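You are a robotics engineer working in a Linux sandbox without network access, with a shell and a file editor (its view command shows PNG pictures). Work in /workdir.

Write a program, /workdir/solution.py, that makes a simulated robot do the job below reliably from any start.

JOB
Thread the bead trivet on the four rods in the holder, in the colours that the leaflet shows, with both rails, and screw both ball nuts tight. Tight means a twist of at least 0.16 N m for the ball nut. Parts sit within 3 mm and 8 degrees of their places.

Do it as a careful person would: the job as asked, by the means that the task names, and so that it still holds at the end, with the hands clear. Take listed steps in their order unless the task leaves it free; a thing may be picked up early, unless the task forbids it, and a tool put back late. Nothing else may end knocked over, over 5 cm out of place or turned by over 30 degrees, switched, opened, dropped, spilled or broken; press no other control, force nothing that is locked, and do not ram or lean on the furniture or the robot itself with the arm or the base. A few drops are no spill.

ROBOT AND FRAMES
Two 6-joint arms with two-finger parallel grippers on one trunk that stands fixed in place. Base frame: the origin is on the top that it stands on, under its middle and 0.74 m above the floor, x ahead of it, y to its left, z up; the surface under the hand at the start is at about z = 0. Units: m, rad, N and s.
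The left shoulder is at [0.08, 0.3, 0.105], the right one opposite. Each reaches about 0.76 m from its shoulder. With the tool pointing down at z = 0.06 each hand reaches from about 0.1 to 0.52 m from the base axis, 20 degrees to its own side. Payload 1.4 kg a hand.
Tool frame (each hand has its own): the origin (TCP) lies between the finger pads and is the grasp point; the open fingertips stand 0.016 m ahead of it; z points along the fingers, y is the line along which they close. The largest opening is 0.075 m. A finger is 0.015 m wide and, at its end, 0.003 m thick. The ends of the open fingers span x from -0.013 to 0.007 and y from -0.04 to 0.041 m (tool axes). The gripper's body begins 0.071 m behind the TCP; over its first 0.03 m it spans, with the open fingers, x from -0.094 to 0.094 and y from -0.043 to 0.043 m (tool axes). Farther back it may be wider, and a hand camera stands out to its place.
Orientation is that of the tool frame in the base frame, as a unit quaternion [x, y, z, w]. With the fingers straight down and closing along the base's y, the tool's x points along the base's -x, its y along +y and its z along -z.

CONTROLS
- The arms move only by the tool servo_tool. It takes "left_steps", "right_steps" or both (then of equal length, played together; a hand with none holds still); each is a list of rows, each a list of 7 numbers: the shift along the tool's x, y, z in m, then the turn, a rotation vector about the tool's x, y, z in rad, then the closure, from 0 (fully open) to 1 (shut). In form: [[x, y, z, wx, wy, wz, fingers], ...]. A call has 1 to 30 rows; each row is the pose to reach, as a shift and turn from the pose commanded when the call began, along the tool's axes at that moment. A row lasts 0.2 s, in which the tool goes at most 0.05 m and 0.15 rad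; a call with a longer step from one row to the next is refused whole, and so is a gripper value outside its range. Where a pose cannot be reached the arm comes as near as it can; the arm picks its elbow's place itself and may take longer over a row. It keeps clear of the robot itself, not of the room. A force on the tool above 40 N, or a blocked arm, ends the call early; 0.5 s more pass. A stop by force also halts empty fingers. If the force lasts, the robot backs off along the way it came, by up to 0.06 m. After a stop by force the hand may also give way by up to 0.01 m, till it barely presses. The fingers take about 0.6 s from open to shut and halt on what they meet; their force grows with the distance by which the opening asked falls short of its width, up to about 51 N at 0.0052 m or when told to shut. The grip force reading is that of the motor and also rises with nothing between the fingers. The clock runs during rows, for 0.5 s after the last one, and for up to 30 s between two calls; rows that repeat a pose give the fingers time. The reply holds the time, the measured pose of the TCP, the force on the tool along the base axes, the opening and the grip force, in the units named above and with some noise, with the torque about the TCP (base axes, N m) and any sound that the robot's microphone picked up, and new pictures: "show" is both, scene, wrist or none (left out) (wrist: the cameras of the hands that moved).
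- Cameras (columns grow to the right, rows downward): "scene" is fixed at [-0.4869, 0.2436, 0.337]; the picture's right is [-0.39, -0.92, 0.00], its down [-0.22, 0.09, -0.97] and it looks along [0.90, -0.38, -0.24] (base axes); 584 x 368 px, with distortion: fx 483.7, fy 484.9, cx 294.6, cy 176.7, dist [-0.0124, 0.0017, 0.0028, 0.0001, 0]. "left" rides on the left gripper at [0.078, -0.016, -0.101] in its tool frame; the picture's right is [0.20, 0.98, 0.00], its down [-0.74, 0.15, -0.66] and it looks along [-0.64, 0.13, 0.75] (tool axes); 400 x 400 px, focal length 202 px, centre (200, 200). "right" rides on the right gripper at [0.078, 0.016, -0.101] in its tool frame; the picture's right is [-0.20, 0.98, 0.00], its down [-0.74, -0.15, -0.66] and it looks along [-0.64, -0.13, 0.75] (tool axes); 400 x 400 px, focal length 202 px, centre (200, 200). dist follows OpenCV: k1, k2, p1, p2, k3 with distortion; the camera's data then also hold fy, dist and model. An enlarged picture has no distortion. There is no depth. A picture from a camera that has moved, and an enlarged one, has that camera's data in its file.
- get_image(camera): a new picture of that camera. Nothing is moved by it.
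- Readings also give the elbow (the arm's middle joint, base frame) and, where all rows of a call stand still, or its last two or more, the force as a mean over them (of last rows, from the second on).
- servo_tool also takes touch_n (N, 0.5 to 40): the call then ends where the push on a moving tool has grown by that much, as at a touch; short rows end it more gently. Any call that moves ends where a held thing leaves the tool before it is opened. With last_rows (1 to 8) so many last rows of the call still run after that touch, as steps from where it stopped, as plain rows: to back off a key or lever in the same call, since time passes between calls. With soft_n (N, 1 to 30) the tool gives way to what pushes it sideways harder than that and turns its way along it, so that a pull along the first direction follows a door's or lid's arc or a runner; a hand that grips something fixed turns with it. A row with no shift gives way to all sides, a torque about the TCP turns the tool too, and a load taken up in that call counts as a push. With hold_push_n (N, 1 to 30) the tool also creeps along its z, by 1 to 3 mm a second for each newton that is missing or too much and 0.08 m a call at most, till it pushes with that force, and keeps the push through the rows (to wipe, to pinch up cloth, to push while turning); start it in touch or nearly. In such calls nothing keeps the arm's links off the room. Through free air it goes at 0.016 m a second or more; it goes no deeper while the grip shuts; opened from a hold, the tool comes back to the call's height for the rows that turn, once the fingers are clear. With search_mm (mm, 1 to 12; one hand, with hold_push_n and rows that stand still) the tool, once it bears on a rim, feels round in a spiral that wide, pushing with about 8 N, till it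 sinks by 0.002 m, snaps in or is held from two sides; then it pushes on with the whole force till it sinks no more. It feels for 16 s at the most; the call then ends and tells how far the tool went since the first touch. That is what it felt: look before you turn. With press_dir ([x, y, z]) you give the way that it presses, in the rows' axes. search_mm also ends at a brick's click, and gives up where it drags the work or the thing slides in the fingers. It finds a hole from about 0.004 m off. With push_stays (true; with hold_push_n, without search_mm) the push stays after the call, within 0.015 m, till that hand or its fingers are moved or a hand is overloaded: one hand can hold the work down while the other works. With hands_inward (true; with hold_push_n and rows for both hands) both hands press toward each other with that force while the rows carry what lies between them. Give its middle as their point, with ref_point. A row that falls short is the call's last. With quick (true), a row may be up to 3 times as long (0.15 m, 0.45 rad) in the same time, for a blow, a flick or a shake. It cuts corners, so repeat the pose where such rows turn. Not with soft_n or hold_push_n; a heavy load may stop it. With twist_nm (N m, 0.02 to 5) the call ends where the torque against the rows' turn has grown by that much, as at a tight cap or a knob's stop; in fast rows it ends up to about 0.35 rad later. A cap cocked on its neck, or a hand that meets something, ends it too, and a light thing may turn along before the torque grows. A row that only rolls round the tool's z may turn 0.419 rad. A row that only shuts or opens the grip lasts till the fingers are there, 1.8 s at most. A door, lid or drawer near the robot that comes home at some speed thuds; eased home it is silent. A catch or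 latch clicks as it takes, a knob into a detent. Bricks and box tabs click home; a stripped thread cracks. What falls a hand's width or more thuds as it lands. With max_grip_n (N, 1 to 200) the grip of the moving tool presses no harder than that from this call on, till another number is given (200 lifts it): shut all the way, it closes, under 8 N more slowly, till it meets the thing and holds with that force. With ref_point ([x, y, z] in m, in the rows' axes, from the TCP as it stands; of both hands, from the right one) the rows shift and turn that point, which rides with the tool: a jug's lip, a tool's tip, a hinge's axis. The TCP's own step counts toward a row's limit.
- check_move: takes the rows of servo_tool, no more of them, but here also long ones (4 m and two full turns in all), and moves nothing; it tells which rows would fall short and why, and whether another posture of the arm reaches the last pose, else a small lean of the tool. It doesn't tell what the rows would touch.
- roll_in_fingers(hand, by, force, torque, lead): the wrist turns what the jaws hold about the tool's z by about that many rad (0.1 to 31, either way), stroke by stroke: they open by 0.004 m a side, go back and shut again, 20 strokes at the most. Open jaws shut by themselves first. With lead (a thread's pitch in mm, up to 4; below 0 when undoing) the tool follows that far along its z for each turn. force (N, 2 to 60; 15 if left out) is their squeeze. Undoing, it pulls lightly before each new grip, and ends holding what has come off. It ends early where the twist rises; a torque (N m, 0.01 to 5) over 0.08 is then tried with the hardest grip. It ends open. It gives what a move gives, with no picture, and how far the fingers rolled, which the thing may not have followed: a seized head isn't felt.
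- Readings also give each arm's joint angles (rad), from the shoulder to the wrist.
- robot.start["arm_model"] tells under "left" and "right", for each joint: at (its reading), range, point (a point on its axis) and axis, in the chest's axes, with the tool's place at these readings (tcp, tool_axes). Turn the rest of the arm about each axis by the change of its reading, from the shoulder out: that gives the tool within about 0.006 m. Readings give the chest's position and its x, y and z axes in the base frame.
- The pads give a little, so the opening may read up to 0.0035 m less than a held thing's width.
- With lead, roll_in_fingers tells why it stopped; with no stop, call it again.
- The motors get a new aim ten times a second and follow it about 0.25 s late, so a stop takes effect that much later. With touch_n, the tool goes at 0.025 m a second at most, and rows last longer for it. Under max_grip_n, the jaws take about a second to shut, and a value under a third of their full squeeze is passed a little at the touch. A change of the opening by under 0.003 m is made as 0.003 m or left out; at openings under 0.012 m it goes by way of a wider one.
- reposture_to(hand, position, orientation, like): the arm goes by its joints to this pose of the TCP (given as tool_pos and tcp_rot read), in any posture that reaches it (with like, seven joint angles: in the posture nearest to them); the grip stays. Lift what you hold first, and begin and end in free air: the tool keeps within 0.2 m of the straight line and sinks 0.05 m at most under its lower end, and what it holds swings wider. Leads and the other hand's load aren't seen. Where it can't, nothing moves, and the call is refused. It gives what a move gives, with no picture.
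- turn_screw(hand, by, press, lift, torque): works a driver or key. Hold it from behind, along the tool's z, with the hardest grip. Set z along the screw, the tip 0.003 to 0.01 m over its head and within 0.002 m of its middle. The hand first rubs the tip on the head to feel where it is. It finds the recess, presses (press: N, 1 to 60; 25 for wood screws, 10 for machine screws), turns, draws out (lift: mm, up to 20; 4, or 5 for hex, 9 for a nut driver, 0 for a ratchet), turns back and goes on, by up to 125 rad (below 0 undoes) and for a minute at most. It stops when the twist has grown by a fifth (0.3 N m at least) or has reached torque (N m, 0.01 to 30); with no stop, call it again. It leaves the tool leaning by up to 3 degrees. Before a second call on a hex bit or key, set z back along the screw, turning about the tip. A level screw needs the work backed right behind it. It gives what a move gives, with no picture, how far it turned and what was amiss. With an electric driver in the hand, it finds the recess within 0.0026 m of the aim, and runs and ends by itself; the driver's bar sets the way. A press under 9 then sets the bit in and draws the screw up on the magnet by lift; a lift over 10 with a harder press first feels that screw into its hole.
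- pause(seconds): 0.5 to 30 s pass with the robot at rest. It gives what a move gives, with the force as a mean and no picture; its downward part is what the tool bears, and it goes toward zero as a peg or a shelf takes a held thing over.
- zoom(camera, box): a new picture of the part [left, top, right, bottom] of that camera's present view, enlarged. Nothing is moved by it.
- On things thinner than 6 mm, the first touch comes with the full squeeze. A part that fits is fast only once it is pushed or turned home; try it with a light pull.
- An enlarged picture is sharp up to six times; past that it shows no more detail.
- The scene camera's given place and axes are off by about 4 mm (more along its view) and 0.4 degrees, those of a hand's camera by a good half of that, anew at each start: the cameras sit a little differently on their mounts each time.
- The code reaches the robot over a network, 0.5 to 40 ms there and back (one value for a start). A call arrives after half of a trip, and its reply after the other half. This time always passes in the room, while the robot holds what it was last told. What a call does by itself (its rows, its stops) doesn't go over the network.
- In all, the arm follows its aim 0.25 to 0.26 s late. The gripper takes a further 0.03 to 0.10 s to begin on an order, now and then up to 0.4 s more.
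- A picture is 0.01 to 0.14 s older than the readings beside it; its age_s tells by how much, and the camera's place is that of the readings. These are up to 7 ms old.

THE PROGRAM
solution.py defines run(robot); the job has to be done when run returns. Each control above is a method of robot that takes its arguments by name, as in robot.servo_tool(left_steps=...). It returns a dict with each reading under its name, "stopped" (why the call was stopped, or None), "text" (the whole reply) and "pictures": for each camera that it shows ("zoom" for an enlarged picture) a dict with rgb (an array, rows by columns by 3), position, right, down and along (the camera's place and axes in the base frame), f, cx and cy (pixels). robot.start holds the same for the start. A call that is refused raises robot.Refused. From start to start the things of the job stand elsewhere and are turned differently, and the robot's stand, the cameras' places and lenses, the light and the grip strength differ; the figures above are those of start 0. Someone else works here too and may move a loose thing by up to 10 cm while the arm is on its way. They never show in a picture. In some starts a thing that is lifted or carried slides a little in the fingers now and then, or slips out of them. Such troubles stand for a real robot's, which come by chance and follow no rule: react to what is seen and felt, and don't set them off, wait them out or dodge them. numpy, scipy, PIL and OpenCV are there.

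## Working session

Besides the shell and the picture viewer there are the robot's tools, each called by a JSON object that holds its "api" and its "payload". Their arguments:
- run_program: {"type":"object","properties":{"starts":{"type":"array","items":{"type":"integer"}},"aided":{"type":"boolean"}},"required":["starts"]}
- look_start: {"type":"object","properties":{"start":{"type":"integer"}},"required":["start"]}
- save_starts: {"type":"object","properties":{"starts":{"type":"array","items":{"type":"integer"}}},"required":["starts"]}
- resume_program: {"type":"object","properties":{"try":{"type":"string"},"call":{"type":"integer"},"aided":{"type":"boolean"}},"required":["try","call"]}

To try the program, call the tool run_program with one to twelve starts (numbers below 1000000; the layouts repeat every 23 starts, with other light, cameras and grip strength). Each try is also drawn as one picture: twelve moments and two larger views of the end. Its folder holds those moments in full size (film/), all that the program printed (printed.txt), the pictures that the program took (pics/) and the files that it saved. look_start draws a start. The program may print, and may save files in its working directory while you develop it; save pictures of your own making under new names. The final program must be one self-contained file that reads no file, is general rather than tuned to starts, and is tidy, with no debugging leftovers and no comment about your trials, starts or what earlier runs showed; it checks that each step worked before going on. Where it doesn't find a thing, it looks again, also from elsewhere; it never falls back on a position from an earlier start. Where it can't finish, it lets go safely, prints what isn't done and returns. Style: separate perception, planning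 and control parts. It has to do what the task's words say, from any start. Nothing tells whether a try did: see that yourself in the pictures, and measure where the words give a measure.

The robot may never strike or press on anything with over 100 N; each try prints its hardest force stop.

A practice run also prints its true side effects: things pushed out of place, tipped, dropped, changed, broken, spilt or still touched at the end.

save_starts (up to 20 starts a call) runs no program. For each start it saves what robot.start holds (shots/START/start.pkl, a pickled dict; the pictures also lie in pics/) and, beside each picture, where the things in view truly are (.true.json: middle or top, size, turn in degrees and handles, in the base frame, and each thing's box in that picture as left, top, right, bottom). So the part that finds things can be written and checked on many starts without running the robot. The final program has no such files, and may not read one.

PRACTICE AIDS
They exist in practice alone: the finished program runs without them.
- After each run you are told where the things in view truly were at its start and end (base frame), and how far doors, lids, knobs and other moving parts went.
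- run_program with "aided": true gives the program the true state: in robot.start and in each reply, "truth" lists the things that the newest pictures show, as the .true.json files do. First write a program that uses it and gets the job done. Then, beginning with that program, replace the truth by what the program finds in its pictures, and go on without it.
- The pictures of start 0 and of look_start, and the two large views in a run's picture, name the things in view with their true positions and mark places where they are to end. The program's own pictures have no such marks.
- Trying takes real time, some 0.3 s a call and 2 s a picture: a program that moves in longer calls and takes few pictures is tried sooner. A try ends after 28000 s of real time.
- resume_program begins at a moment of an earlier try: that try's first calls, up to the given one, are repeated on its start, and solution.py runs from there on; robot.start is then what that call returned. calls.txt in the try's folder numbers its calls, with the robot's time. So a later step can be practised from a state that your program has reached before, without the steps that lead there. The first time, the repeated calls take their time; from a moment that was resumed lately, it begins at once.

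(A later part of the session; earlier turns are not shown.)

```bash
cd /workdir; grep CHECK runs/031_start43/log.txt | cut -c1-330
```

```text
43 CHECK left 1.9 True 30 [1.505, 0.73, 1.287, 0.665, 1.864, 0.587] 0.0094 left hand would fall short: row 13, 14, 15, 16, 17, 18, 19, 20, 21, 22, 23, 24, 25, 26, 27, 28, 29, 30 (row 13: the arm would meet the robot's body; short by 0.029 m and 0.035 rad; no clear posture reaches the last pose from here)
44 CHECK left 2.0 True 30 [1.525, 0.668, 1.423, 0.519, 1.919, 0.58] 0.0100 left hand would fall short: row 14, 15, 16, 17, 18, 19, 20, 21, 22, 23, 24, 25, 26, 27, 28, 29, 30 (row 14: the arm would meet the robot's body; short by 0.004 m and 0.0 rad; no clear posture reaches the last pose from here)
45 CHECK left 2.9 False 30 [1.516, 0.738, 1.23, 0.866, 1.771, 0.635] 0.0096 left hand would fall short: row 25, 26, 27, 28, 29, 30 (row 25: the arm would meet the robot's body; short by 0.004 m and 0.0 rad; no clear posture reaches the last pose from here)
46 CHECK left 3.8 False 30 [1.442, 0.564, 1.634, 0.273, 1.66, 0.481] 0.0173 left hand would fall short: row 26, 27, 28, 29, 30 (row 26: the arm would meet the robot's body; short by 0.019 m and 0.035 rad; no clear posture reaches the last pose from here)
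47 CHECK left 3.8 False 30 [1.435, 0.609, 1.478, 0.608, 1.536, 0.546] 0.0181 left hand would fall short: row 26, 27, 28, 29, 30 (row 26: the arm would meet the robot's body; short by 0.006 m and 0.0 rad; no clear posture reaches the last pose from here)
48 CHECK left 4.3 False 28 [1.617, 0.68, 1.376, 0.771, 2.108, 1.069] 0.0190 left hand would fall short: row 16, 17, 18, 19, 20, 21, 22, 23, 24, 25, 26, 27, 28 (row 16: the arm would meet the other arm; short by 0.004 m and 0.0 rad; no clear posture reaches the last pose from here)
49 CHECK left 4.6 False 30 [1.425, 0.725, 1.284, 0.705, 1.688, 0.889] 0.0187 left hand would fall short: row 26, 27, 28, 29, 30 (row 26: the arm would meet the robot's body; short by 0.007 m and 0.017 rad; no clear posture reaches the last pose from here)
50 CHECK left 4.6 False 28 [1.587, 0.765, 1.266, 0.724, 2.173, 1.006] 0.0100 left hand would fall short: row 19, 20, 21, 22, 23, 24, 25, 26, 27, 28 (row 19: the arm would meet the robot's body; short by 0.005 m and 0.0 rad; no clear posture reaches the last pose from here)
51 CHECK left 4.7 False 30 [1.56, 0.802, 1.17, 0.824, 2.091, 1.006] 0.0086 left hand would fall short: row 25, 26, 27, 28, 29, 30 (row 25: the arm would meet the robot's body; short by 0.022 m and 0.035 rad; no clear posture reaches the last pose from here)
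52 CHECK left 4.8 False 30 [1.396, 0.691, 1.425, 0.352, 1.633, 0.444] 0.0125 left hand would fall short: row 26, 27, 28, 29, 30 (row 26: the arm would meet the robot's body; short by 0.004 m and 0.017 rad; no clear posture reaches the last pose from here; it does with the tool turned by [-0.279, 0.314, -0.314] rad about the base
53 CHECK left 4.8 False 30 [1.412, 0.641, 1.551, 0.199, 1.676, 0.428] 0.0159 left hand would fall short: row 26, 27, 28, 29, 30 (row 26: the arm would meet the robot's body; short by 0.007 m and 0.017 rad; no clear posture reaches the last pose from here; it does with the tool turned by [-0.262, 0.297, -0.349] rad about the base
54 CHECK left 4.8 False 28 [1.646, 0.655, 1.449, 0.69, 2.193, 1.074] 0.0190 left hand would fall short: row 22, 23, 24, 25, 26, 27, 28 (row 22: the arm would meet the robot's body; short by 0.005 m and 0.017 rad; no clear posture reaches the last pose from here)
55 CHECK left 5.6 False 30 [1.493, 0.738, 1.346, 0.434, 1.947, 0.522] 0.0065 left hand would fall short: row 24, 25, 26, 27, 28, 29, 30 (row 24: the arm would meet the robot's body; short by 0.009 m and 0.017 rad; no clear posture reaches the last pose from here)
56 CHECK left 5.8 False 30 [1.527, 0.802, 1.112, 1.023, 1.863, 1.033] 0.0102 left hand would fall short: row 26, 27, 28, 29, 30 (row 26: the arm would meet the robot's body; short by 0.019 m and 0.017 rad; no clear posture reaches the last pose from here)
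57 CHECK left 6.1 False 30 [1.447, 0.491, 1.72, 0.313, 1.393, -0.225] 0.0219 left hand would fall short: row 30 (row 30: the arm would meet the robot's body; short by 0.011 m and 0.0 rad; no clear posture reaches the last pose from here; it does with the tool turned by [0.035, 0.209, -0.157] rad about the base axes)
58 CHECK left 6.6 False 30 [1.436, 0.442, 1.84, 0.158, 1.366, -0.218] 0.0243 every row is in reach
59 CHECK left 7.1 False 30 [1.387, 0.561, 1.653, 0.234, 1.336, -0.257] 0.0086 left hand would fall short: row 27, 28, 29, 30 (row 27: the arm would meet the robot's body; short by 0.004 m and 0.0 rad; no clear posture reaches the last pose from here)
60 CHECK left 7.5 False 30 [1.38, 0.538, 1.717, 0.143, 1.399, 0.117] 0.0077 left hand would fall short: row 26, 27, 28, 29, 30 (row 26: the arm would meet the robot's body; short by 0.005 m and 0.017 rad; no clear posture reaches the last pose from here)
61 CHECK left 8.7 False 30 [1.525, 0.634, 1.423, 0.79, 1.888, 1.459] 0.0274 left hand would fall short: row 26, 27, 28, 29, 30 (row 26: the arm would meet the robot's body; short by 0.011 m and 0.0 rad; no clear posture reaches the last pose from here)
62 CHECK left 8.8 False 30 [1.458, 0.726, 1.352, 0.466, 1.891, 0.816] 0.0075 left hand would fall short: row 26, 27, 28, 29, 30 (row 26: the arm would meet the other arm; short by 0.009 m and 0.017 rad; no clear posture reaches the last pose from here; it does with the tool turned by [-0.192, 0.087, -0.157] rad about the base ax
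63 CHECK left 8.8 False 30 [1.338, 0.665, 1.508, 0.231, 1.372, 0.085] 0.0078 left hand would fall short: row 29, 30 (row 29: the arm would meet the robot's body; short by 0.009 m and 0.0 rad; no clear posture reaches the last pose from here; it does with the tool turned by [-0.07, 0.192, -0.175] rad about the base axes)
64 CHECK left 8.8 False 30 [1.353, 0.577, 1.586, 0.462, 1.111, -0.333] 0.0219 every row is in reach
65 CHECK left 8.9 False 30 [1.433, 0.658, 1.381, 0.865, 1.187, -1.603] 0.0274 left hand would fall short: row 28, 29, 30 (row 28: the arm would meet the robot's body; short by 0.007 m and 0.0 rad; no clear posture reaches the last pose from here)
66 CHECK left 9.0 False 30 [1.483, 0.691, 1.448, 0.349, 1.965, 0.795] 0.0080 left hand would fall short: row 25, 26, 27, 28, 29, 30 (row 25: the arm would meet the robot's body; short by 0.006 m and 0.017 rad; no clear posture reaches the last pose from here)
67 CHECK left 9.3 False 30 [1.34, 0.525, 1.71, 0.308, 1.075, -0.326] 0.0159 every row is in reach
68 CHECK left 9.5 False 30 [1.386, 0.676, 1.366, 0.839, 1.518, 1.412] 0.0235 left hand would fall short: row 16, 17, 18, 19, 27, 28, 29, 30 (row 16: the arm would meet the robot's body; short by 0.003 m and 0.017 rad; no clear posture reaches the last pose from here)
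69 CHECK left 9.6 False 30 [1.628, 0.651, 1.44, 0.773, 2.168, 1.494] 0.0263 left hand would fall short: row 25, 26, 27, 28, 29, 30 (row 25: the arm would meet the robot's body; short by 0.009 m and 0.017 rad; no clear posture reaches the last pose from here)
70 CHECK left 9.6 False 30 [1.551, 0.464, 1.79, 0.219, 1.693, -0.139] 0.0101 left hand would fall short: row 29, 30 (row 29: the arm would meet the robot's body; short by 0.006 m and 0.0 rad; no clear posture reaches the last pose from here; it does with the tool turned by [0.07, 0.419, -0.314] rad about the base axes)
71 CHECK left 9.6 False 30 [1.574, 0.635, 1.436, 0.797, 1.559, -1.547] 0.0294 left hand would fall short: row 27, 28, 29, 30 (row 27: the arm would meet the robot's body; short by 0.01 m and 0.0 rad; no clear posture reaches the last pose from here)
72 CHECK left 10.1 False 30 [1.661, 0.666, 1.44, 0.771, 2.26, 1.506] 0.0159 left hand would fall short: row 25, 26, 27, 28, 29, 30 (row 25: the arm would meet the robot's body; short by 0.014 m and 0.017 rad; no clear posture reaches the last pose from here)
73 CHECK right 3.4 False 30 [0.749, -0.318, 2.546, 1.152, 1.239, -1.547] 0.0155 right hand would fall short: row 28, 29, 30 (row 28: the arm would meet the robot's body; short by 0.013 m and 0.0 rad; no clear posture reaches the last pose from here)
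74 CHECK right 3.9 False 30 [1.12, -0.24, 2.507, 1.102, 1.494, -1.104] 0.0186 right hand would fall short: row 26, 27, 28, 29, 30 (row 26: the arm would meet the robot's body; short by 0.003 m and 0.035 rad; no clear posture reaches the last pose from here)
75 CHECK right 4.0 False 30 [1.473, -0.382, 2.572, 0.958, 1.602, -0.74] 0.0097 right hand would fall short: row 24, 25, 26, 27, 28, 29, 30 (row 24: the arm would meet the robot's body; short by 0.005 m and 0.052 rad; no clear posture reaches the last pose from here)
76 CHECK right 4.1 False 30 [1.078, -0.539, 2.64, 1.039, 1.248, -1.515] 0.0187 right hand would fall short: row 24, 25, 26, 27, 28, 29, 30 (row 24: the arm would meet the robot's body; short by 0.005 m and 0.07 rad; no clear posture reaches the last pose from here)
77 CHECK right 4.3 False 30 [0.62, -0.287, 2.546, 1.144, 1.619, 1.551] 0.0186 right hand would fall short: row 26, 27, 28, 29, 30 (row 26: the arm would meet the robot's body; short by 0.006 m and 0.035 rad; no clear posture reaches the last pose from here)
78 CHECK right 4.4 False 30 [0.996, -0.316, 2.54, 1.057, 1.195, -1.284] 0.0240 right hand would fall short: row 25, 26, 27, 28, 29, 30 (row 25: the arm would meet the robot's body; short by 0.007 m and 0.07 rad; no clear posture reaches the last pose from here)
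79 CHECK right 4.7 False 30 [1.531, -0.445, 2.608, 0.986, 1.6, -1.066] 0.0195 right hand would fall short: row 24, 25, 26, 27, 28, 29, 30 (row 24: the arm would meet the robot's body; short by 0.006 m and 0.087 rad; no clear posture reaches the last pose from here)
80 CHECK right 5.0 False 30 [0.941, -0.504, 2.637, 1.026, 1.607, 1.486] 0.0195 right hand would fall short: row 24, 25, 26, 27, 28, 29, 30 (row 24: the arm would meet the robot's body; short by 0.007 m and 0.017 rad; no clear posture reaches the last pose from here)
81 CHECK right 5.0 False 30 [0.76, -0.275, 2.527, 1.198, 1.919, 1.78] 0.0184 right hand would fall short: row 30 (row 30: the arm would meet the robot's body; short by 0.008 m and 0.0 rad; no clear posture reaches the last pose from here; it does with the tool turned by [-0.14, 0.192, -0.105] rad about the base axes)
82 CHECK right 5.1 False 30 [0.491, -0.278, 2.527, 1.217, 1.308, -1.81] 0.0174 right hand would fall short: row 29, 30 (row 29: the arm would meet the robot's body; short by 0.007 m and 0.0 rad; no clear posture reaches the last pose from here; it does with the tool turned by [-0.244, 0.017, 0.105] rad about the base axes)
83 CHECK right 5.1 False 30 [1.308, -0.159, 2.442, 1.062, 1.456, -0.918] 0.0300 right hand would fall short: row 26, 27, 28, 29, 30 (row 26: the arm would meet the robot's body; short by 0.006 m and 0.07 rad; no clear posture reaches the last pose from here)
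84 CHECK right 5.4 False 30 [0.374, -0.26, 2.527, 1.125, 1.678, 1.312] 0.0186 right hand would fall short: row 30 (row 30: the arm would meet the robot's body; short by 0.013 m and 0.0 rad; no clear posture reaches the last pose from here; it does with the tool turned by [-0.157, 0.209, -0.017] rad about the base axes)
85 CHECK right 5.4 False 30 [0.89, -0.293, 2.545, 1.135, 1.545, -1.329] 0.0186 right hand would fall short: row 29, 30 (row 29: the arm would meet the robot's body; short by 0.006 m and 0.0 rad; no clear posture reaches the last pose from here; it does with the tool turned by [-0.157, 0.209, -0.017] rad about the base axes)
86 CHECK right 5.5 False 30 [1.114, -0.26, 2.515, 1.185, 1.928, 1.75] 0.0231 right hand would fall short: row 25, 26, 27, 28, 29, 30 (row 25: the arm would meet the robot's body; short by 0.006 m and 0.035 rad; no clear posture reaches the last pose from here)
87 CHECK right 5.5 False 30 [0.713, -0.281, 2.576, 1.121, 0.994, -1.657] 0.0213 right hand would fall short: row 25, 26, 27, 28, 29, 30 (row 25: the arm would meet the robot's body; short by 0.011 m and 0.105 rad; no clear posture reaches the last pose from here)
88 CHECK right 5.6 False 30 [0.853, -0.252, 2.509, 1.215, 1.315, -1.832] 0.0214 right hand would fall short: row 29, 30 (row 29: the arm would meet the robot's body; short by 0.007 m and 0.0 rad; no clear posture reaches the last pose from here; it does with the tool turned by [-0.419, 0.262, 0.157] rad about the base axes)
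89 CHECK right 5.7 False 30 [0.767, -0.548, 2.645, 1.156, 1.261, -1.846] 0.0079 right hand would fall short: row 23, 24, 25, 26, 27, 28, 29, 30 (row 23: the arm would meet the robot's body; short by 0.003 m and 0.035 rad; no clear posture reaches the last pose from here)
90 CHECK right 5.9 False 30 [0.872, -0.274, 2.537, 1.136, 1.557, 1.795] 0.0186 right hand would fall short: row 26, 27, 28, 29, 30 (row 26: the arm would meet the robot's body; short by 0.008 m and 0.052 rad; no clear posture reaches the last pose from here)
91 CHECK right 5.9 False 30 [0.741, -0.236, 2.509, 1.117, 1.682, 1.295] 0.0230 right hand would fall short: row 27, 28, 29, 30 (row 27: the arm would meet the robot's body; short by 0.01 m and 0.0 rad; no clear posture reaches the last pose from here)
92 CHECK right 6.0 False 30 [1.241, -0.276, 2.534, 1.131, 1.552, -1.361] 0.0230 right hand would fall short: row 28, 29, 30 (row 28: the arm would meet the robot's body; short by 0.015 m and 0.0 rad; no clear posture reaches the last pose from here)
93 CHECK right 6.5 False 30 [1.154, -0.574, 2.655, 1.116, 1.954, 1.707] 0.0058 right hand would fall short: row 23, 24, 25, 26, 27, 28, 29, 30 (row 23: the arm would meet the robot's body; short by 0.009 m and 0.035 rad; no clear posture reaches the last pose from here)
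94 CHECK right 6.6 False 30 [0.621, -0.234, 2.579, 1.154, 0.938, -1.799] 0.0159 right hand would fall short: row 25, 26, 27, 28, 29, 30 (row 25: the arm would meet the robot's body; short by 0.012 m and 0.122 rad; no clear posture reaches the last pose from here)
95 CHECK right 6.6 False 30 [1.081, -0.226, 2.484, 1.142, 1.251, -1.601] 0.0274 right hand would fall short: row 26, 27, 28, 29, 30 (row 26: the arm would meet the robot's body; short by 0.004 m and 0.052 rad; no clear posture reaches the last pose from here)
96 CHECK right 6.8 False 30 [0.384, -0.346, 2.564, 1.156, 1.235, -1.527] 0.0133 right hand would fall short: row 27, 28, 29, 30 (row 27: the arm would meet the robot's body; short by 0.009 m and 0.0 rad; no clear posture reaches the last pose from here; it does with the tool turned by [-0.209, 0.105, 0.105] rad about the base ax
97 CHECK right 7.1 False 30 [0.993, -0.232, 2.499, 1.068, 1.443, -0.849] 0.0092 right hand would fall short: row 22, 23, 24, 25, 26, 27, 28, 29, 30 (row 22: the arm would meet the robot's body; short by 0.003 m and 0.035 rad; no clear posture reaches the last pose from here)
98 CHECK right 7.1 False 30 [1.423, -0.173, 2.456, 1.094, 1.511, -1.183] 0.0300 right hand would fall short: row 26, 27, 28, 29, 30 (row 26: the arm would meet the robot's body; short by 0.005 m and 0.07 rad; no clear posture reaches the last pose from here)
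99 CHECK right 7.4 False 30 [0.764, -0.259, 2.52, 1.104, 1.488, -1.076] 0.0130 right hand would fall short: row 29, 30 (row 29: the arm would meet the robot's body; short by 0.012 m and 0.0 rad; no clear posture reaches the last pose from here; it does with the tool turned by [-0.227, 0.14, 0.035] rad about the base axes)
100 CHECK right 7.4 False 30 [0.638, -0.531, 2.649, 1.038, 1.608, 1.183] 0.0051 right hand would fall short: row 23, 24, 25, 26, 27, 28, 29, 30 (row 23: the arm would meet the robot's body; short by 0.004 m and 0.0 rad; no clear posture reaches the last pose from here; it does with the tool turned by [0.279, 0.454, -0.017] rad a
101 CHECK right 7.4 False 30 [0.968, -0.199, 2.483, 1.119, 1.627, 1.516] 0.0300 right hand would fall short: row 26, 27, 28, 29, 30 (row 26: the arm would meet the robot's body; short by 0.008 m and 0.035 rad; no clear posture reaches the last pose from here)
102 CHECK right 7.5 False 30 [1.31, -0.59, 2.675, 1.064, 1.598, -1.287] 0.0051 right hand would fall short: row 23, 24, 25, 26, 27, 28, 29, 30 (row 23: the arm would meet the robot's body; short by 0.006 m and 0.07 rad; no clear posture reaches the last pose from here)
```

```bash
cd /workdir && grep -v CHECK runs/031_start43/log.txt | awk '$1<262' | cut -c1-250 | tail -95; echo; awk '$1>310' runs/031_start20/log.txt | cut -c1-250
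```

```text
106 !! the left arm was stopped: it fell short of a pose
106 == rail [0, 1, 2, 3] left [ 123. -209.    0.] True 7.4
107 short left hand out of reach, approached as far as the arm can: row 1 (row 1: the arm would meet the robot's body; short by 0.021 m and 0.035 rad)
108 !! the left arm was stopped: it fell short of a pose
108 == rail [0, 1, 2, 3] right [ 671. -243.    0.] False 5.2
111   rail fits [(np.float64(0.82), 135), (np.float64(0.64), 135), (np.float64(0.67), 135)]
112   part sup 0.98 n 135 moved [-0.3 -0.2 -0.2 10.   9.8  1.7]
119   part sup 0.93 n 135 moved [-0.7  2.3  1.  -1.9 -0.1  2.9]
119   at [-0.3  2.1 -0.  -5.  -0.5  4.7] elbow 0.95
123   part sup 0.94 n 135 moved [-0.2 -0.4  0.3  0.1 -0.3 -0.9]
123   at [-0.6  0.1 -0.  -1.2  2.6  0.4] elbow 0.95
126   down [-0.9 -0.2 -2.  -1.6  6.   0.3] [-0.6 -0.4  0.8]
129   deeper [-0.8  0.7  0.4 -2.6  2.   1.5] [-2.9  1.2  0.8] 25.1
132   part sup 0.97 n 69 moved [-0.2 -0.   0.1 -6.3 -1.1  2.3]
132   held [ 0.1  0.1 -0.2] 0.0176
132 == put by right [210. -90.   0.] 2.7 slant 0
134   part sup 0.94 n 69 moved [ 0.1  0.1 -0.   0.4  1.3  0. ]
136   set [  0.7  -1.8  -3.1  15.1 -29.1  -6. ] [-1.7 -1.5  7. ]
138 == rail [0, 1, 2, 3] left [210. -90.   0.] True 1.9
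141   rail fits [(np.float64(0.96), 135), (np.float64(0.69), 135), (np.float64(0.67), 135)]
142   part sup 0.89 n 135 moved [ 0.2  0.2  0.1 -1.6 -4.3 -0. ]
152   part sup 0.95 n 135 moved [-0.6 -0.3  0.1  0.9 22.3  0.2]
152   at [-0.3 -1.3 -0.  -0.8 24.   0.2] elbow 1.90
153   down [-0.5 -1.3  0.1 -0.1 24.1 -0.4] [-0.2  1.1  0.8]
157   part sup 0.94 n 86 moved [-0.4 -1.5 -0.4  0.5 16.7  0.3]
157   held [-1.1 -0.   1.1] 0.0175
162   part sup 0.93 n 86 moved [ 0.1 -0.  -0.1  0.4 -1.  -0.8]
163   holder sup 0.95 n 215 moved [ -7.7   3.9   6.8 -24.2   5.   18.2]
181   aimed [-0.4  0.6 -0.   1.7  0.1  1.5]
182   part sup 0.93 n 86 moved [ 0.   0.   0.   0.2 -0.6  0.3]
183   holder sup 1.00 n 172 moved [ 0.8 -0.3 -0.3  0.1  0.8  0.2]
183   miss [ 0.4  0.3 -0.   1.1  1.2  1.4]
185   part sup 0.83 n 86 moved [ 0.  -0.  -0.  -0.3 -0.7 -0.1]
186   holder sup 0.98 n 167 moved [-0.2  0.2 -1.   1.6 -2.  -2.1]
186   sunk [ -0.3   0.7 -20.1] [-1.5  2.2 -1.6]
187 heard : thud
189   holder sup 0.87 n 251 moved [-1.2 -1.3  1.7 -1.7  0.5 -1.5]
189   seen 0.69 128 [-0.9  0.3  2.1 16.9 -1.2  4.8]
189 checkpoint
189 == rail [0, 1, 2, 3] left [ 123. -209.    0.] True 3.2
190 short left hand out of reach, approached as far as the arm can: row 16 (row 16: the arm would meet the robot's body; short by 0.006 m and 0.0 rad)
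191 !! the left arm was stopped: stopped in row 17 (left hand): the arm was blocked (arm near the robot's body); the commanded pose is now the measured one
191 == rail [0, 1, 2, 3] left [ 123. -209.    0.] True 5.2
192 short left hand out of reach, approached as far as the arm can: row 2 (row 2: the arm would meet the robot's body; short by 0.023 m and 0.035 rad)
193 !! the left arm was stopped: it fell short of a pose
193 == rail [0, 1, 2, 3] left [ 123. -209.    0.] True 7.2
194 short left hand out of reach, approached as far as the arm can: row 1 (row 1: the arm would meet the robot's body; short by 0.023 m and 0.017 rad)
195 !! the left arm was stopped: it fell short of a pose
195 == rail [0, 1, 2, 3] right [ 123. -209.    0.] False 5.4
198   rail fits [(np.float64(0.86), 135), (np.float64(0.58), 135), (np.float64(0.59), 135)]
199   part sup 1.00 n 135 moved [-0.4 -0.2  0.1 -8.4 12.9  2.6]
203   part sup 0.94 n 120 moved [ 1.7  0.7  0.5  4.2 -6.3 -5.8]
203   at [ 1.3 -0.   0.   1.3 -1.9 -5.7] elbow 2.52
204 short right hand out of reach, approached as far as the arm can: row 6 (row 6: the arm would meet the robot's body; short by 0.004 m and 0.035 rad)
205 refused reposture_to it found no way there; nothing moved
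205 !! the right arm was stopped: it fell short of a pose
206 == rail [0, 1, 2, 3] right [ 128. -212.    4.] False 7.4
208   rail fits [(np.float64(0.88), 135), (np.float64(0.54), 135), (np.float64(0.56), 135)]
209   part sup 1.00 n 135 moved [-0.2 -0.2  0.1 -1.2  2.5  1. ]
216   part sup 0.90 n 117 moved [ 0.5  1.8  0.3  6.2 -4.4  0. ]
216   at [-0.1  1.5  0.   1.  -1.7  3.7] elbow 2.53
217 short right hand out of reach, approached as far as the arm can: row 7 (row 7: the arm would meet the robot's body; short by 0.005 m and 0.035 rad)
218 refused reposture_to it found no way there; nothing moved
218 !! the right arm was stopped: it fell short of a pose
219 == rail [0, 1, 2, 3] left [ 128. -212.    4.] False 9.5
221 short left hand out of reach, approached as far as the arm can: row 21 (row 21: the arm would meet the robot's body; short by 0.006 m and 0.0 rad)
222 !! the left arm was stopped: it fell short of a pose
222 == rail [0, 1, 2, 3] right [ 128. -212.    4.] False 10.0
225   rail fits [(np.float64(0.82), 135), (np.float64(0.58), 130), (np.float64(0.56), 135)]
226   part sup 0.98 n 135 moved [-0.  -0.1  0.5  0.3 -4.   4.1]
230   part sup 1.00 n 106 moved [ 0.6  1.2  0.  -0.5  3.5 -3.8]
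230   at [ 0.6  0.8  0.  -2.5  5.2  0.8] elbow 2.49
231 short right hand out of reach, approached as far as the arm can: row 7 (row 7: the arm would meet the robot's body; short by 0.006 m and 0.052 rad)
232 refused reposture_to it found no way there; nothing moved
232 !! the right arm was stopped: it fell short of a pose
233 == rail [0, 1, 2, 3] left [ 128. -212.    5.] False 11.1
235 short left hand out of reach, approached as far as the arm can: row 21 (row 21: the arm would meet the robot's body; short by 0.005 m and 0.0 rad)
236 !! the left arm was stopped: it fell short of a pose
236 == rail [0, 1, 2, 3] right [ 128. -212.    5.] False 11.8
239   rail fits [(np.float64(0.84), 135), (np.float64(0.57), 135), (np.float64(0.56), 135)]
240   part sup 0.93 n 135 moved [ -0.6  -0.2   0.6 -23.8  35.   -0.1]
242 refused reposture_to it found no way there; nothing moved
246 refused reposture_to it found no way there; nothing moved
247 short right hand out of reach, approached as far as the arm can: row 1 (row 1: the arm would meet the robot's body; short by 0.007 m and 0.035 rad)
248 !! the right arm was stopped: it fell short of a pose
249 == rail [0, 1, 2, 3] right [ 124. -211.    5.] False 12.2
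251   rail fits [(np.float64(0.84), 135), (np.float64(0.6), 135), (np.float64(0.57), 135)]
252   part sup 0.88 n 135 moved [ -0.4  -0.8   0.  -30.   30.1  -1.3]
254 refused reposture_to it found no way there; nothing moved
255 short right hand out of reach, approached as far as the arm can: row 1 (row 1: the arm would meet the robot's body; short by 0.004 m and 0.017 rad)
256 !! the right arm was stopped: it fell short of a pose
257 == rail [0, 1, 2, 3] left [ 122. -213.    4.] False 12.7
259 short left hand out of reach, approached as far as the arm can: row 21 (row 21: the arm would meet the robot's body; short by 0.006 m and 0.017 rad)
260 !! the left arm was stopped: it fell short of a pose
260 == rail [0, 1, 2, 3] right [ 122. -213.    4.] False 13.9

312   holder sup 0.90 n 301 moved [-0.2 -0.3  1.2  4.6 -1.6  2.2]
312   share 1.0
312 checkpoint
312 == rail [0, 1, 2, 3] left [ 122. -207.    0.] True 3.9
314 short left hand out of reach, approached as far as the arm can: row 21 (row 21: the arm would meet the robot's body; short by 0.007 m and 0.0 rad)
315   rail fits [(np.float64(0.84), 95), (np.float64(0.62), 84), (np.float64(0.57), 107)]
316   part sup 0.98 n 99 moved [ -0.4  -0.3  -0.6 -12.5   7.4  -4. ]
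318 refused reposture_to it found no way there; nothing moved
318 !! the left arm refused a call: it found no way there; nothing moved
319 == rail [0, 1, 2, 3] right [ 660. -243.    0.] False 4.6
322   rail fits [(np.float64(0.9), 135), (np.float64(0.65), 135), (np.float64(0.61), 135)]
323   part sup 0.99 n 135 moved [-0.2 -0.   0.1  6.2  4.6 -2.8]
323 !! the right arm cannot reach that pose
323 == rail [0, 1, 2, 3] right [ 118. -209.   10.] False 5.0
324 short right hand out of reach, approached as far as the arm can: row 26 (row 26: the arm would meet the robot's body; short by 0.008 m and 0.017 rad)
325   rail fits [(np.float64(1.0), 114), (np.float64(0.94), 85), (np.float64(0.72), 130)]
326   part sup 0.96 n 114 moved [  0.3   0.5  -0.5  26.1 -20.    2.6]
328 refused reposture_to it found no way there; nothing moved
328 !! the right arm refused a call: it found no way there; nothing moved
328 == rail [0, 1, 2, 3] left [ 126. -211.    5.] True 7.9
330 short left hand out of reach, approached as far as the arm can: row 22 (row 22: the arm would meet the robot's body; short by 0.003 m and 0.0 rad)
331   rail fits [(np.float64(0.87), 101), (np.float64(0.74), 82), (np.float64(0.6), 117)]
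332   part sup 0.96 n 105 moved [ -0.   -0.7  -0.8 -25.2  26.4  -1.6]
334 refused reposture_to it found no way there; nothing moved
334 !! the left arm refused a call: it found no way there; nothing moved
335 == rail [0, 1, 2, 3] right [ 116. -209.   10.] False 6.8
338   rail fits [(np.float64(0.97), 114), (np.float64(0.94), 85), (np.float64(0.72), 130)]
339   part sup 0.98 n 114 moved [  0.5   0.9  -1.1  46.6 -31.3   3.3]
341 refused reposture_to it found no way there; nothing moved
341 !! the right arm refused a call: it found no way there; nothing moved
341 == rail [0, 1, 2, 3] right [ 669. -235.   -1.] False 7.3
344   rail fits [(np.float64(0.96), 112), (np.float64(0.67), 132), (np.float64(0.74), 95)]
345   part sup 1.00 n 118 moved [-0.4 -0.   0.2  1.8  1.   1.1]
349   part sup 1.00 n 124 moved [-0.6 -0.2  0.6 -1.1 -0.1 -0.4]
349   at [-0.4 -0.7 -0.  -1.3  0.6  1.5] elbow 1.00
351   down [ 0.  -1.2  0.5 -2.  -1.5  0.8] [-3.7 -0.5  2.7]
352   deeper [-0.4 -1.  -0.4 -0.4  1.4 -0.1] [-0.6  0.1  0.4] 25.1
355   part sup 0.94 n 79 moved [-1.2 -0.3  0.1 -0.2  0.8  3.1]
355   held [ 0.9 -0.  -0.8] 0.0175
356 == put by right [ 270. -120.    0.] 2.6 slant 0
359   part sup 0.96 n 79 moved [ 0.  -0.2  0.1 -1.2 -0.2 -0.7]
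361   set [  4.5   0.6  -0.   10.  -22.6  -4.1] [-2.4 -2.2  7.6]
```

```bash
cd /workdir && ls && wc -l src/* && cat build.sh && cat exp/near.py
```

```text
__pycache__
build.sh
dev
exp
kin.py
mont.py
pics
runs
shots
solution.py
src
start0
tmp
    15 src/00_head.py
   169 src/10_geometry.py
    58 src/15_shapes.py
    60 src/17_scene.py
   115 src/20_view.py
   147 src/22_balls.py
   120 src/24_calibrate.py
    95 src/26_patterns.py
    64 src/27_axes.py
    55 src/27_leaflet.py
   161 src/28_edges.py
    95 src/29_looks.py
   152 src/40_space.py
   148 src/42_grasps.py
   145 src/44_plans.py
   254 src/50_arm.py
   203 src/60_cell.py
   256 src/62_skills.py
   140 src/64_job.py
  2452 total
#!/bin/bash
# build.sh [experiment.py] : concatenates the sources into solution.py; without an experiment the dev hooks are stripped
cd /workdir
if [ -n "$1" ]; then cat src/*.py dev/rec.py "$@" > solution.py; else cat src/*.py | grep -vE '^\s*(note|checkpoint)\(' > solution.py; fi
python3 -m py_compile solution.py


# dev: what the robot allows close to its body
_run, _checkpoint, _steps = run, checkpoint, assembly_steps
class _Stop(Exception): pass
class _Old:
    def step_to(self, command):
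        """Commands a posture close by, which the joints then take with the least tremor."""
        command = self.within_limits(command)
        pose = self.chain.forward(command)
        self.read(self.call("reposture_to", hand=self.side, position=pose[:3, 3].tolist(),
                            orientation=Rotation.from_matrix(pose[:3, :3]).as_quat().tolist(),
                            like=np.insert(command, 2, 0.0).tolist()))
        self.command = command

    def rest(self):
        """Makes the present posture the commanded one, so that no joint creeps on."""
        self.step_to(self.joints)

    def play(self, commands, **options):
        """Sends joint commands as rows of 0.2 s each."""
        rows, last = [], self.command
        for command in self.within_limits(commands):
            step = gap_between(self.chain.forward(last), self.chain.forward(command))
            count = int(max(np.linalg.norm(step[:3]) / 0.044, np.linalg.norm(step[3:]) / 0.135)) + 1
            rows += list(np.linspace(last, command, count + 1)[1:])
            last = command
        for first in range(0, len(rows), 30):
            part = np.array(rows[first:first + 30])
            steps = inverse(self.chain.forward(self.command)) @ self.chain.forward(part)
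            steps = np.c_[steps[:, :3, 3], rotvec(steps[:, :3, :3]), np.full(len(part), self.closure)]
            reply = self.call("servo_tool", **{self.side + "_steps": steps.tolist()}, **options)
            self.command = part[-1]
            self.read(reply)
            if reply["stopped"]:
                self.rest()
                kind = Twisted if "torque grew" in reply["stopped"] else Setback
                raise kind(f"the {self.side} arm was stopped: {reply['stopped']}")


def _explore(cell):
    part = min((p for p in cell.scene.loose if p.kind == 'rail'), key=lambda p: p.place[0])
    for arm in cell.arms:
        sp = cell.space(arm, [part])
        options = sorted(table_options(sp, 'rail', stances(part), grips('rail')), key=lambda o: o.cost)
        for o in options[:30]:
            goal = arm.posture_for(withdrawn(o.tool, STANDOFF)); q = arm.calibration.joints(o.tool)
            way = find_route(cell.space(arm), arm.joints, goal, o.grip.opening('rail'))
            if way is None: note('no route'); continue
            way = [arm.joints] + way; n = 26 // (len(way) - 1)
            rows = np.vstack([np.linspace(a, b, n + 1)[1:] for a, b in zip(way, way[1:])] + [np.linspace(goal, q, 5)[1:]])
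            steps = as_rows(inverse(arm.chain.forward(arm.command)) @ arm.chain.forward(rows))
            try: t = arm.robot.check_move(**{arm.side + '_steps': np.c_[steps, np.full(len(steps), .45)].tolist()})['text']
            except arm.robot.Refused as e: t = str(e)
            note('CHECK', arm.side, '%.1f' % o.cost, o.grip.direct, len(rows), q.round(3).tolist(), '%.4f' % sp.clearance(q, .04, fingertips=.03)[0], t[:420].replace('\n', ' | '))
_OLD = [False]
def checkpoint(job):
    _checkpoint(job)
    if not _OLD[0] and not job.threaded: _explore(job.cell)
    if len(job.threaded) >= (9 if _OLD[0] else 2): raise _Stop
def run(robot):
    global assembly_steps
    if np.allclose(robot.start['pictures']['scene']['position'], [-0.645, 0.0328, 0.3346], atol=2e-4):
        _OLD[0] = True; Job.PATIENCE = 5
        for k in ('step_to', 'rest', 'play'): setattr(Arm, k, getattr(_Old, k))
    else:
        assembly_steps = lambda colours: [("rail", [0, 1, 2, 3])] * 3
    try: _run(Recorder(robot))
    except _Stop: print('all threaded')
```

```bash
cd /workdir && cat src/40_space.py src/42_grasps.py
```

```text
# ======================================================================================
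# Planning
# ======================================================================================

def beaded(start, end, radius, spacing):
    """A capsule as a row of spheres (x, y, z, radius)."""
    count = int(np.linalg.norm(np.subtract(end, start)) / spacing) + 2
    return np.c_[np.linspace(start, end, count), np.full(count, radius)]


def moved(pose, spheres):
    return np.c_[carry(pose, spheres[:, :3]), spheres[:, 3]]


def part_spheres(kind):
    if kind == "rail":
        return np.vstack([beaded([-0.052, y, 0.007], [0.052, y, 0.007], 0.0075, 0.007) for y in (-0.002, 0.002)])
    return np.array([[*middle_of(kind), width_of(kind) / 2]])


def holder_spheres():
    rods = [beaded(tip * [1, 1, 0], tip - [0, 0, 0.002], ROD_RADIUS, 0.003) for tip in ROD_TIPS]
    plate = [beaded([-0.091, y, 0.005], [0.091, y, 0.005], 0.006, 0.007) for y in (-0.029, 0.029)]
    ends = [beaded([x, -0.029, 0.005], [x, 0.029, 0.005], 0.006, 0.007) for x in (-0.091, 0.091)]
    socket = [beaded([-0.064, y, 0.016], [0.064, y, 0.016], 0.009, 0.008) for y in (-0.011, 0.011)]
    return np.vstack(rods + plate + ends + socket)


def link_spheres(calibration, q):
    """Spheres round an arm's elbow, forearm and wrist motors, for an array of postures."""
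    points = calibration.chain.skeleton(q + calibration.values[:6])[0] + calibration.values[12:]
    shoulder, elbow, forearm, wrist = np.moveaxis(points, -2, 0)
    outward = unit(np.cross(np.cross(forearm - wrist, forearm - elbow), forearm - wrist))
    links = [shoulder + t * (elbow - shoulder) for t in (0.65, 0.82, 1.0)]
    links += [elbow + t * (forearm - elbow) for t in (0.25, 0.5, 0.75, 1.0)]
    return np.stack(links + [forearm + 0.04 * outward, wrist + 0.045 * outward], -2), 0.042


@lru_cache
def hand_hulls(opening):
    """Corner points and face planes of the gripper's convex pieces, the camera included."""
    motor = corners([-0.075, -0.031, -0.2], [-0.013, 0.031, -0.095])
    camera = np.vstack([corners([0.07, -0.032, -0.125], [0.102, 0.032, -0.095]),
                        corners([-0.015, -0.025, -0.135], [-0.01, 0.025, -0.1])])
    return [(piece, np.unique(ConvexHull(piece).equations.round(6), axis=0))
            for piece in gripper_pieces(opening) + [motor, camera]]


MAST = np.vstack([[0, 0, 0.025, 0.058], beaded([0, 0, 0.07], [-0.17, 0, 0.47], 0.036, 0.03)])


class Space:
    """What one arm has to keep clear of."""

    def __init__(self, scene, calibration, other, other_joints, without=()):
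        self.calibration = calibration
        leaflet = carry(scene.leaflet, leaflet_corners())
        rims = [beaded(leaflet[a], leaflet[b], 0.004, 0.012)
                for a, b in ((0, 1), (0, 2), (1, 3), (2, 3), (2, 4), (3, 5))]
        parts = [moved(p.pose, part_spheres(p.kind)) for p in scene.loose if p not in without]
        parts += [moved(scene.holder @ p.pose, part_spheres(p.kind)) for p in scene.stack()]
        feet = [beaded(foot, foot + 0.11 * UP, 0.055, 0.03)
                for foot in (c.chain.foot + c.values[12:] for c in (calibration, other))]
        links, radius = link_spheres(other, other_joints)
        hand = carry(other.tool(other_joints), np.vstack([piece for piece, _ in hand_hulls(FULL_OPENING)]))
        self.spheres = np.vstack([moved(scene.holder, holder_spheres()), MAST, *rims, *parts, *feet,
                                  np.c_[links, np.full(len(links), radius)], np.c_[hand, np.full(len(hand), 0.035)]])
        self.easel = ConvexHull(leaflet).equations
        self.back = scene.holder[:3, 1] * np.sign(scene.holder[:3, 1] @ scene.leaflet[:3, 1])
        self.wall = max([(leaflet @ self.back).max()] + [p.place @ self.back + 0.09 for p in scene.loose])

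    def clearance(self, q, opening, load=None, floor=0.0, fingertips=0.0):
        """Least distance to anything, per posture; load holds the spheres of a carried part."""
        q = np.reshape(q, (-1, 6))
        return np.concatenate([self.measure(q[k:k + 200], round(opening, 3), load, floor, fingertips)
                               for k in range(0, len(q), 200)] or [np.zeros(0)])

    def measure(self, q, opening, load, floor, fingertips):
        tool, hulls = self.calibration.tool(q), hand_hulls(opening)
        middles, radius = link_spheres(self.calibration, q)
        radii = np.full(middles.shape[1], radius)
        if load is not None:
            middles, radii = np.hstack([middles, carry(tool, load[:, :3])]), np.r_[radii, load[:, 3]]
        gaps = cdist(middles.reshape(-1, 3), self.spheres[:, :3]) - self.spheres[:, 3]
        least = (gaps.min(1).reshape(len(q), -1) - radii).min(1)

        vertices = np.vstack([piece for piece, _ in hulls])
        points, radii = np.hstack([middles, carry(tool, vertices)]), np.r_[radii, np.zeros(len(vertices))]
        above = points[..., 2] - floor + np.r_[np.zeros(middles.shape[1]), fingertips * (vertices[:, 2] > -0.02)]
        off_easel = (points @ self.easel[:, :3].T + self.easel[:, 3]).max(-1)
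        off_wall = self.wall - points @ self.back
        least = np.minimum(least, (np.minimum.reduce([above, off_easel, off_wall]) - radii).min(1))

        local = carry(inverse(tool), self.spheres[:, :3])
        for piece, planes in hulls:
            reach = np.linalg.norm(piece - piece.mean(0), axis=1).max() + self.spheres[:, 3] + 0.04
            posture, sphere = np.nonzero(((local - piece.mean(0)) ** 2).sum(-1) < reach ** 2)
            gaps = (local[posture, sphere] @ planes[:, :3].T + planes[:, 3]).max(1) - self.spheres[sphere, 3]
            np.minimum.at(least, posture, gaps)
        return np.minimum(least, 0.04)


JOINT_WEIGHTS = np.array([1.0, 1.0, 0.8, 0.5, 0.5, 0.3])
TUCKED = np.array([0.0, -0.35, 1.75, 1.15, np.pi / 2, 0.0])


def between(start, goal, step):
    count = int(np.ceil(np.abs((goal - start) * JOINT_WEIGHTS).max() / step)) + 1
    return np.linspace(start, goal, max(count, 2))


def find_route(space, start, goal, opening, load=None):
    """Postures through which the arm gets from start to goal with room to spare, or None."""
    def room(q):
        return space.clearance(q, opening, load, floor=0.02)

    ends = np.array([start, goal])
    end_room, end_places = room(ends), space.calibration.tool(ends)[:, :3, 3]

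    def free(q, margin):
        away = cdist(space.calibration.tool(q)[:, :3, 3], end_places)
        return room(q) >= np.minimum((end_room - 0.002 + 0.15 * away).min(1), margin)

    if free(between(start, goal, 0.02), 0.024).all():
        return [goal]
    random, chain = np.random.default_rng(0), space.calibration.chain
    for count, margin in ((120, 0.024), (400, 0.024), (400, 0.015)):
        nodes = start + np.clip(random.uniform(-0.4, 1.4, (count, 1)), 0, 1) * (goal - start)
        pull = random.uniform(0, 1, (count, 1)) ** 1.5 * random.uniform(0.3, 1.3, (count, 6)) * [0, 1, 1, 1, 1, 0.5]
        nodes += pull * (TUCKED - nodes) + random.normal(0, 0.2, (count, 6)) * random.uniform(0, 1, (count, 1))
        nodes = nodes[chain.slack(nodes) > 0.04]
        nodes = np.vstack([ends, nodes[free(nodes, margin)]])
        lengths = cdist(nodes * JOINT_WEIGHTS, nodes * JOINT_WEIGHTS) + 0.08
        lengths[0, 1] = lengths[1, 0] = 0.0
        passed = set()
        for _ in range(4 * count):
            before = dijkstra(lengths, indices=0, return_predecessors=True)[1]
            if before[1] < 0:
                break
            path = [1]
            while path[0]:
                path.insert(0, before[path[0]])
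            for a, b in zip(path, path[1:]):
                if (a, b) not in passed and not free(between(nodes[a], nodes[b], 0.02), margin).all():
                    lengths[a, b] = lengths[b, a] = 0.0
                    break
                passed.add((a, b))
            else:
                return list(nodes[path[1:]])
    return None


# ---------------------------------------------------------------- grips, and where they work

STANDOFF, HOVER = 0.045, 0.016
YAWS = np.radians(np.arange(0, 360, 10))
FIRST_TURN, TURNING_OPENING = np.radians(60), 0.04
RAIL_PINCH = np.array([-0.002, 0.0, 0.0135])


@dataclass(eq=False)
class Grip:
    """A way of holding a part: its pose in the tool's frame when it is taken and when it is put."""
    approach: np.ndarray
    hold: np.ndarray
    cost: float = 0.0
    direct: bool = False
    room: float = 0.022

    def opening(self, kind):
        return width_of(kind) + self.room


def pinched(kind, tilt, lean=0, skew=0, offset=0.0, depth=0.009):
    """The pose of a part in the frame of a tool that holds it at these angles, in degrees."""
    axes = hand_axes(*np.radians([skew, tilt, lean]))
    pinch = RAIL_PINCH if kind == "rail" else [-0.002, 0, depth]
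    return inverse(frame(axes, middle_of(kind) + [offset, 0, 0.001 * (kind == "rail")] - axes @ pinch))


@lru_cache
def grips(kind):
    """Square grips, fit for threading, and awkward ones that get a part out of a corner."""
    def cost(tilt, lean=0, skew=0, offset=0.0):
        return (abs(tilt - 20) / 20) ** 2 + abs(lean) / 6 + abs(skew) / 12 + abs(offset) / 0.03

    found = [Grip(pinched(kind, tilt), pinched(kind, tilt), cost(tilt), True)
             for tilt in (-30, -15, 0, 10, 15, 20, 25, 30, 35, 40)]
    if kind == "rail":
        ways = itertools.product((0, 20, 35, 40), (-14, 0, 14), (-50, -22, 0, 22, 50), (-0.04, 0.0, 0.04))
        return found + [Grip(pinched(kind, *way), pinched(kind, way[0], offset=way[3]), cost(*way),
                             room=0.05 if abs(way[2]) > 30 else Grip.room) for way in ways if any(way[1:])]
    for way in itertools.product((-25, -10, 5, 20, 35, 45), (-16, -9, 0, 9, 16)):
        found.append(Grip(*[pinched(kind, *way, depth=0.011)] * 2, cost(*way) + 1, room=0.01))
    return found


@lru_cache
def resting_grips(kind, offset=0.0):
    """Square grips by which a part is put down, however it lies in the fingers."""
    return [Grip(*[pinched(kind, tilt, offset=offset)] * 2, room=0.03) for tilt in range(-35, 46, 5)]


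def resting_costs(kind, hold):
    """The grips by which a part that is held so may be put down, each with the cost of its slant then."""
    choices = resting_grips(kind, round(carry(inverse(hold), RAIL_PINCH)[0], 2) if kind == "rail" else 0.0)
    cosines = np.array([grip.hold[:3, 2] for grip in choices]) @ hold[:3, 2]
    slants = np.arccos(np.clip(np.abs(cosines) if kind in COLOURS else cosines, -1.0, 1.0))
    return dict(zip(choices, 50 * slants if kind == "rail" else 10 * slants + 4 * (slants > SLANT)))


def release_opening(kind):
    return width_of(kind) + 0.007


def sinking(kind):
    """How far below the highest tip of its rods a part's underside is taken before it is let go."""
    return {"rail": 0.018, "nut": 0.004}.get(kind, 0.015)


def turned(kind, poses):
    """The poses in which a part is as good as in the given ones."""
    turns = frame(about(2, np.array([0, np.pi]) if kind == "rail" else YAWS))
    return (np.reshape(poses, (-1, 1, 4, 4)) @ turns).reshape(-1, 4, 4)


def stances(part):
    """The level poses by which a loose part's grips are reckoned."""
    return turned(part.kind, part.pose if part.kind == "rail" else frame(None, part.middle - middle_of(part.kind)))


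def withdrawn(tool, distance):
    return tool @ frame(None, np.multiply.outer(distance, -UP))


def spun(pose, pivot, angles):
    """A pose turned about the z axis of another."""
    return pivot @ frame(about(2, angles)) @ inverse(pivot) @ pose


def mouth_of(rods):
    """Where, in the holder's frame, a part's underside first meets its rods."""
    return ROD_TIPS[rods].mean(0) * [1, 1, 0] + ROD_TIPS[rods].max(0) * UP


@dataclass(eq=False)
class Option:
    """A grip on a part in some pose, the pose of the tool for it, and how much it is disliked."""
    grip: Grip
    part: np.ndarray
    tool: np.ndarray
    cost: float


def rate(space, poses, choices, holds, path, room, least, enough):
    """Options for every grip at every pose whose path is in reach and clear."""
    if not len(poses) or not choices:
        return []
    tools = (poses[None] @ inverse(np.array(holds))[:, None]).reshape(-1, 4, 4)
    q = space.calibration.joints(path(tools[:, None]))
    slack = space.calibration.chain.slack(q).min(1)
    usable = np.nonzero(slack > 0.05)[0]
    if not len(usable):
        return []
    gaps = room(q[usable]).reshape(len(usable), -1).min(1)
    strain = 0.6 * (q[usable, 0, 4] - np.pi / 2) ** 2 + 0.3 * q[usable, 0, 5] ** 2 + 0.05 / slack[usable]
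    stretch = 3 * np.clip((0.95 - q[usable, 0, 2]) / 0.38, 0, 1) ** 2
    costs = strain + stretch + 4 * np.clip((enough - gaps) / (enough - least), 0, 1) ** 2
    return [Option(choices[k // len(poses)], poses[k % len(poses)], tools[k], cost + choices[k // len(poses)].cost)
            for k, cost, gap in zip(usable, costs, gaps) if gap > least]


def table_options(space, kind, poses, choices, held=False):
    """Ways to take a part from the table in these poses, or to set a held one down there."""
    options = []
    for opening in {grip.opening(kind) for grip in choices}:
        alike = [grip for grip in choices if grip.opening(kind) == opening]
        options += rate(space, poses, alike, [grip.hold if held else grip.approach for grip in alike],
                        lambda tools: withdrawn(tools, np.array([0, 0.5, 1]) * STANDOFF),
                        partial(space.clearance, opening=opening, fingertips=0.02), 0.005, 0.016)
    return options


def rod_options(space, holder, kind, rods, choices):
    """Ways to bring a part over its rods and down onto them; a view along the row is disliked."""
    mouth = holder @ frame(None, mouth_of(rods))

    def path(tools):
        down = shifted(tools, np.multiply.outer([0, HOVER + 0.008, -sinking(kind)], UP))
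        if kind == "nut":
            down = np.hstack([down, spun(down[:, 2:], mouth, -FIRST_TURN * np.arange(1, 5) / 4)])
        return np.hstack([down, withdrawn(down[:, -1:], np.array([0.015, 0.03]))])

    options = rate(space, turned(kind, mouth), choices, [grip.hold for grip in choices],
                   path, partial(space.clearance, opening=release_opening(kind)), 0.002 * (kind != "nut"), 0.007)
    for option in options:
        option.cost += 0.8 * (option.tool[:3, 1] @ holder[:3, 1]) ** 4
    return options
```

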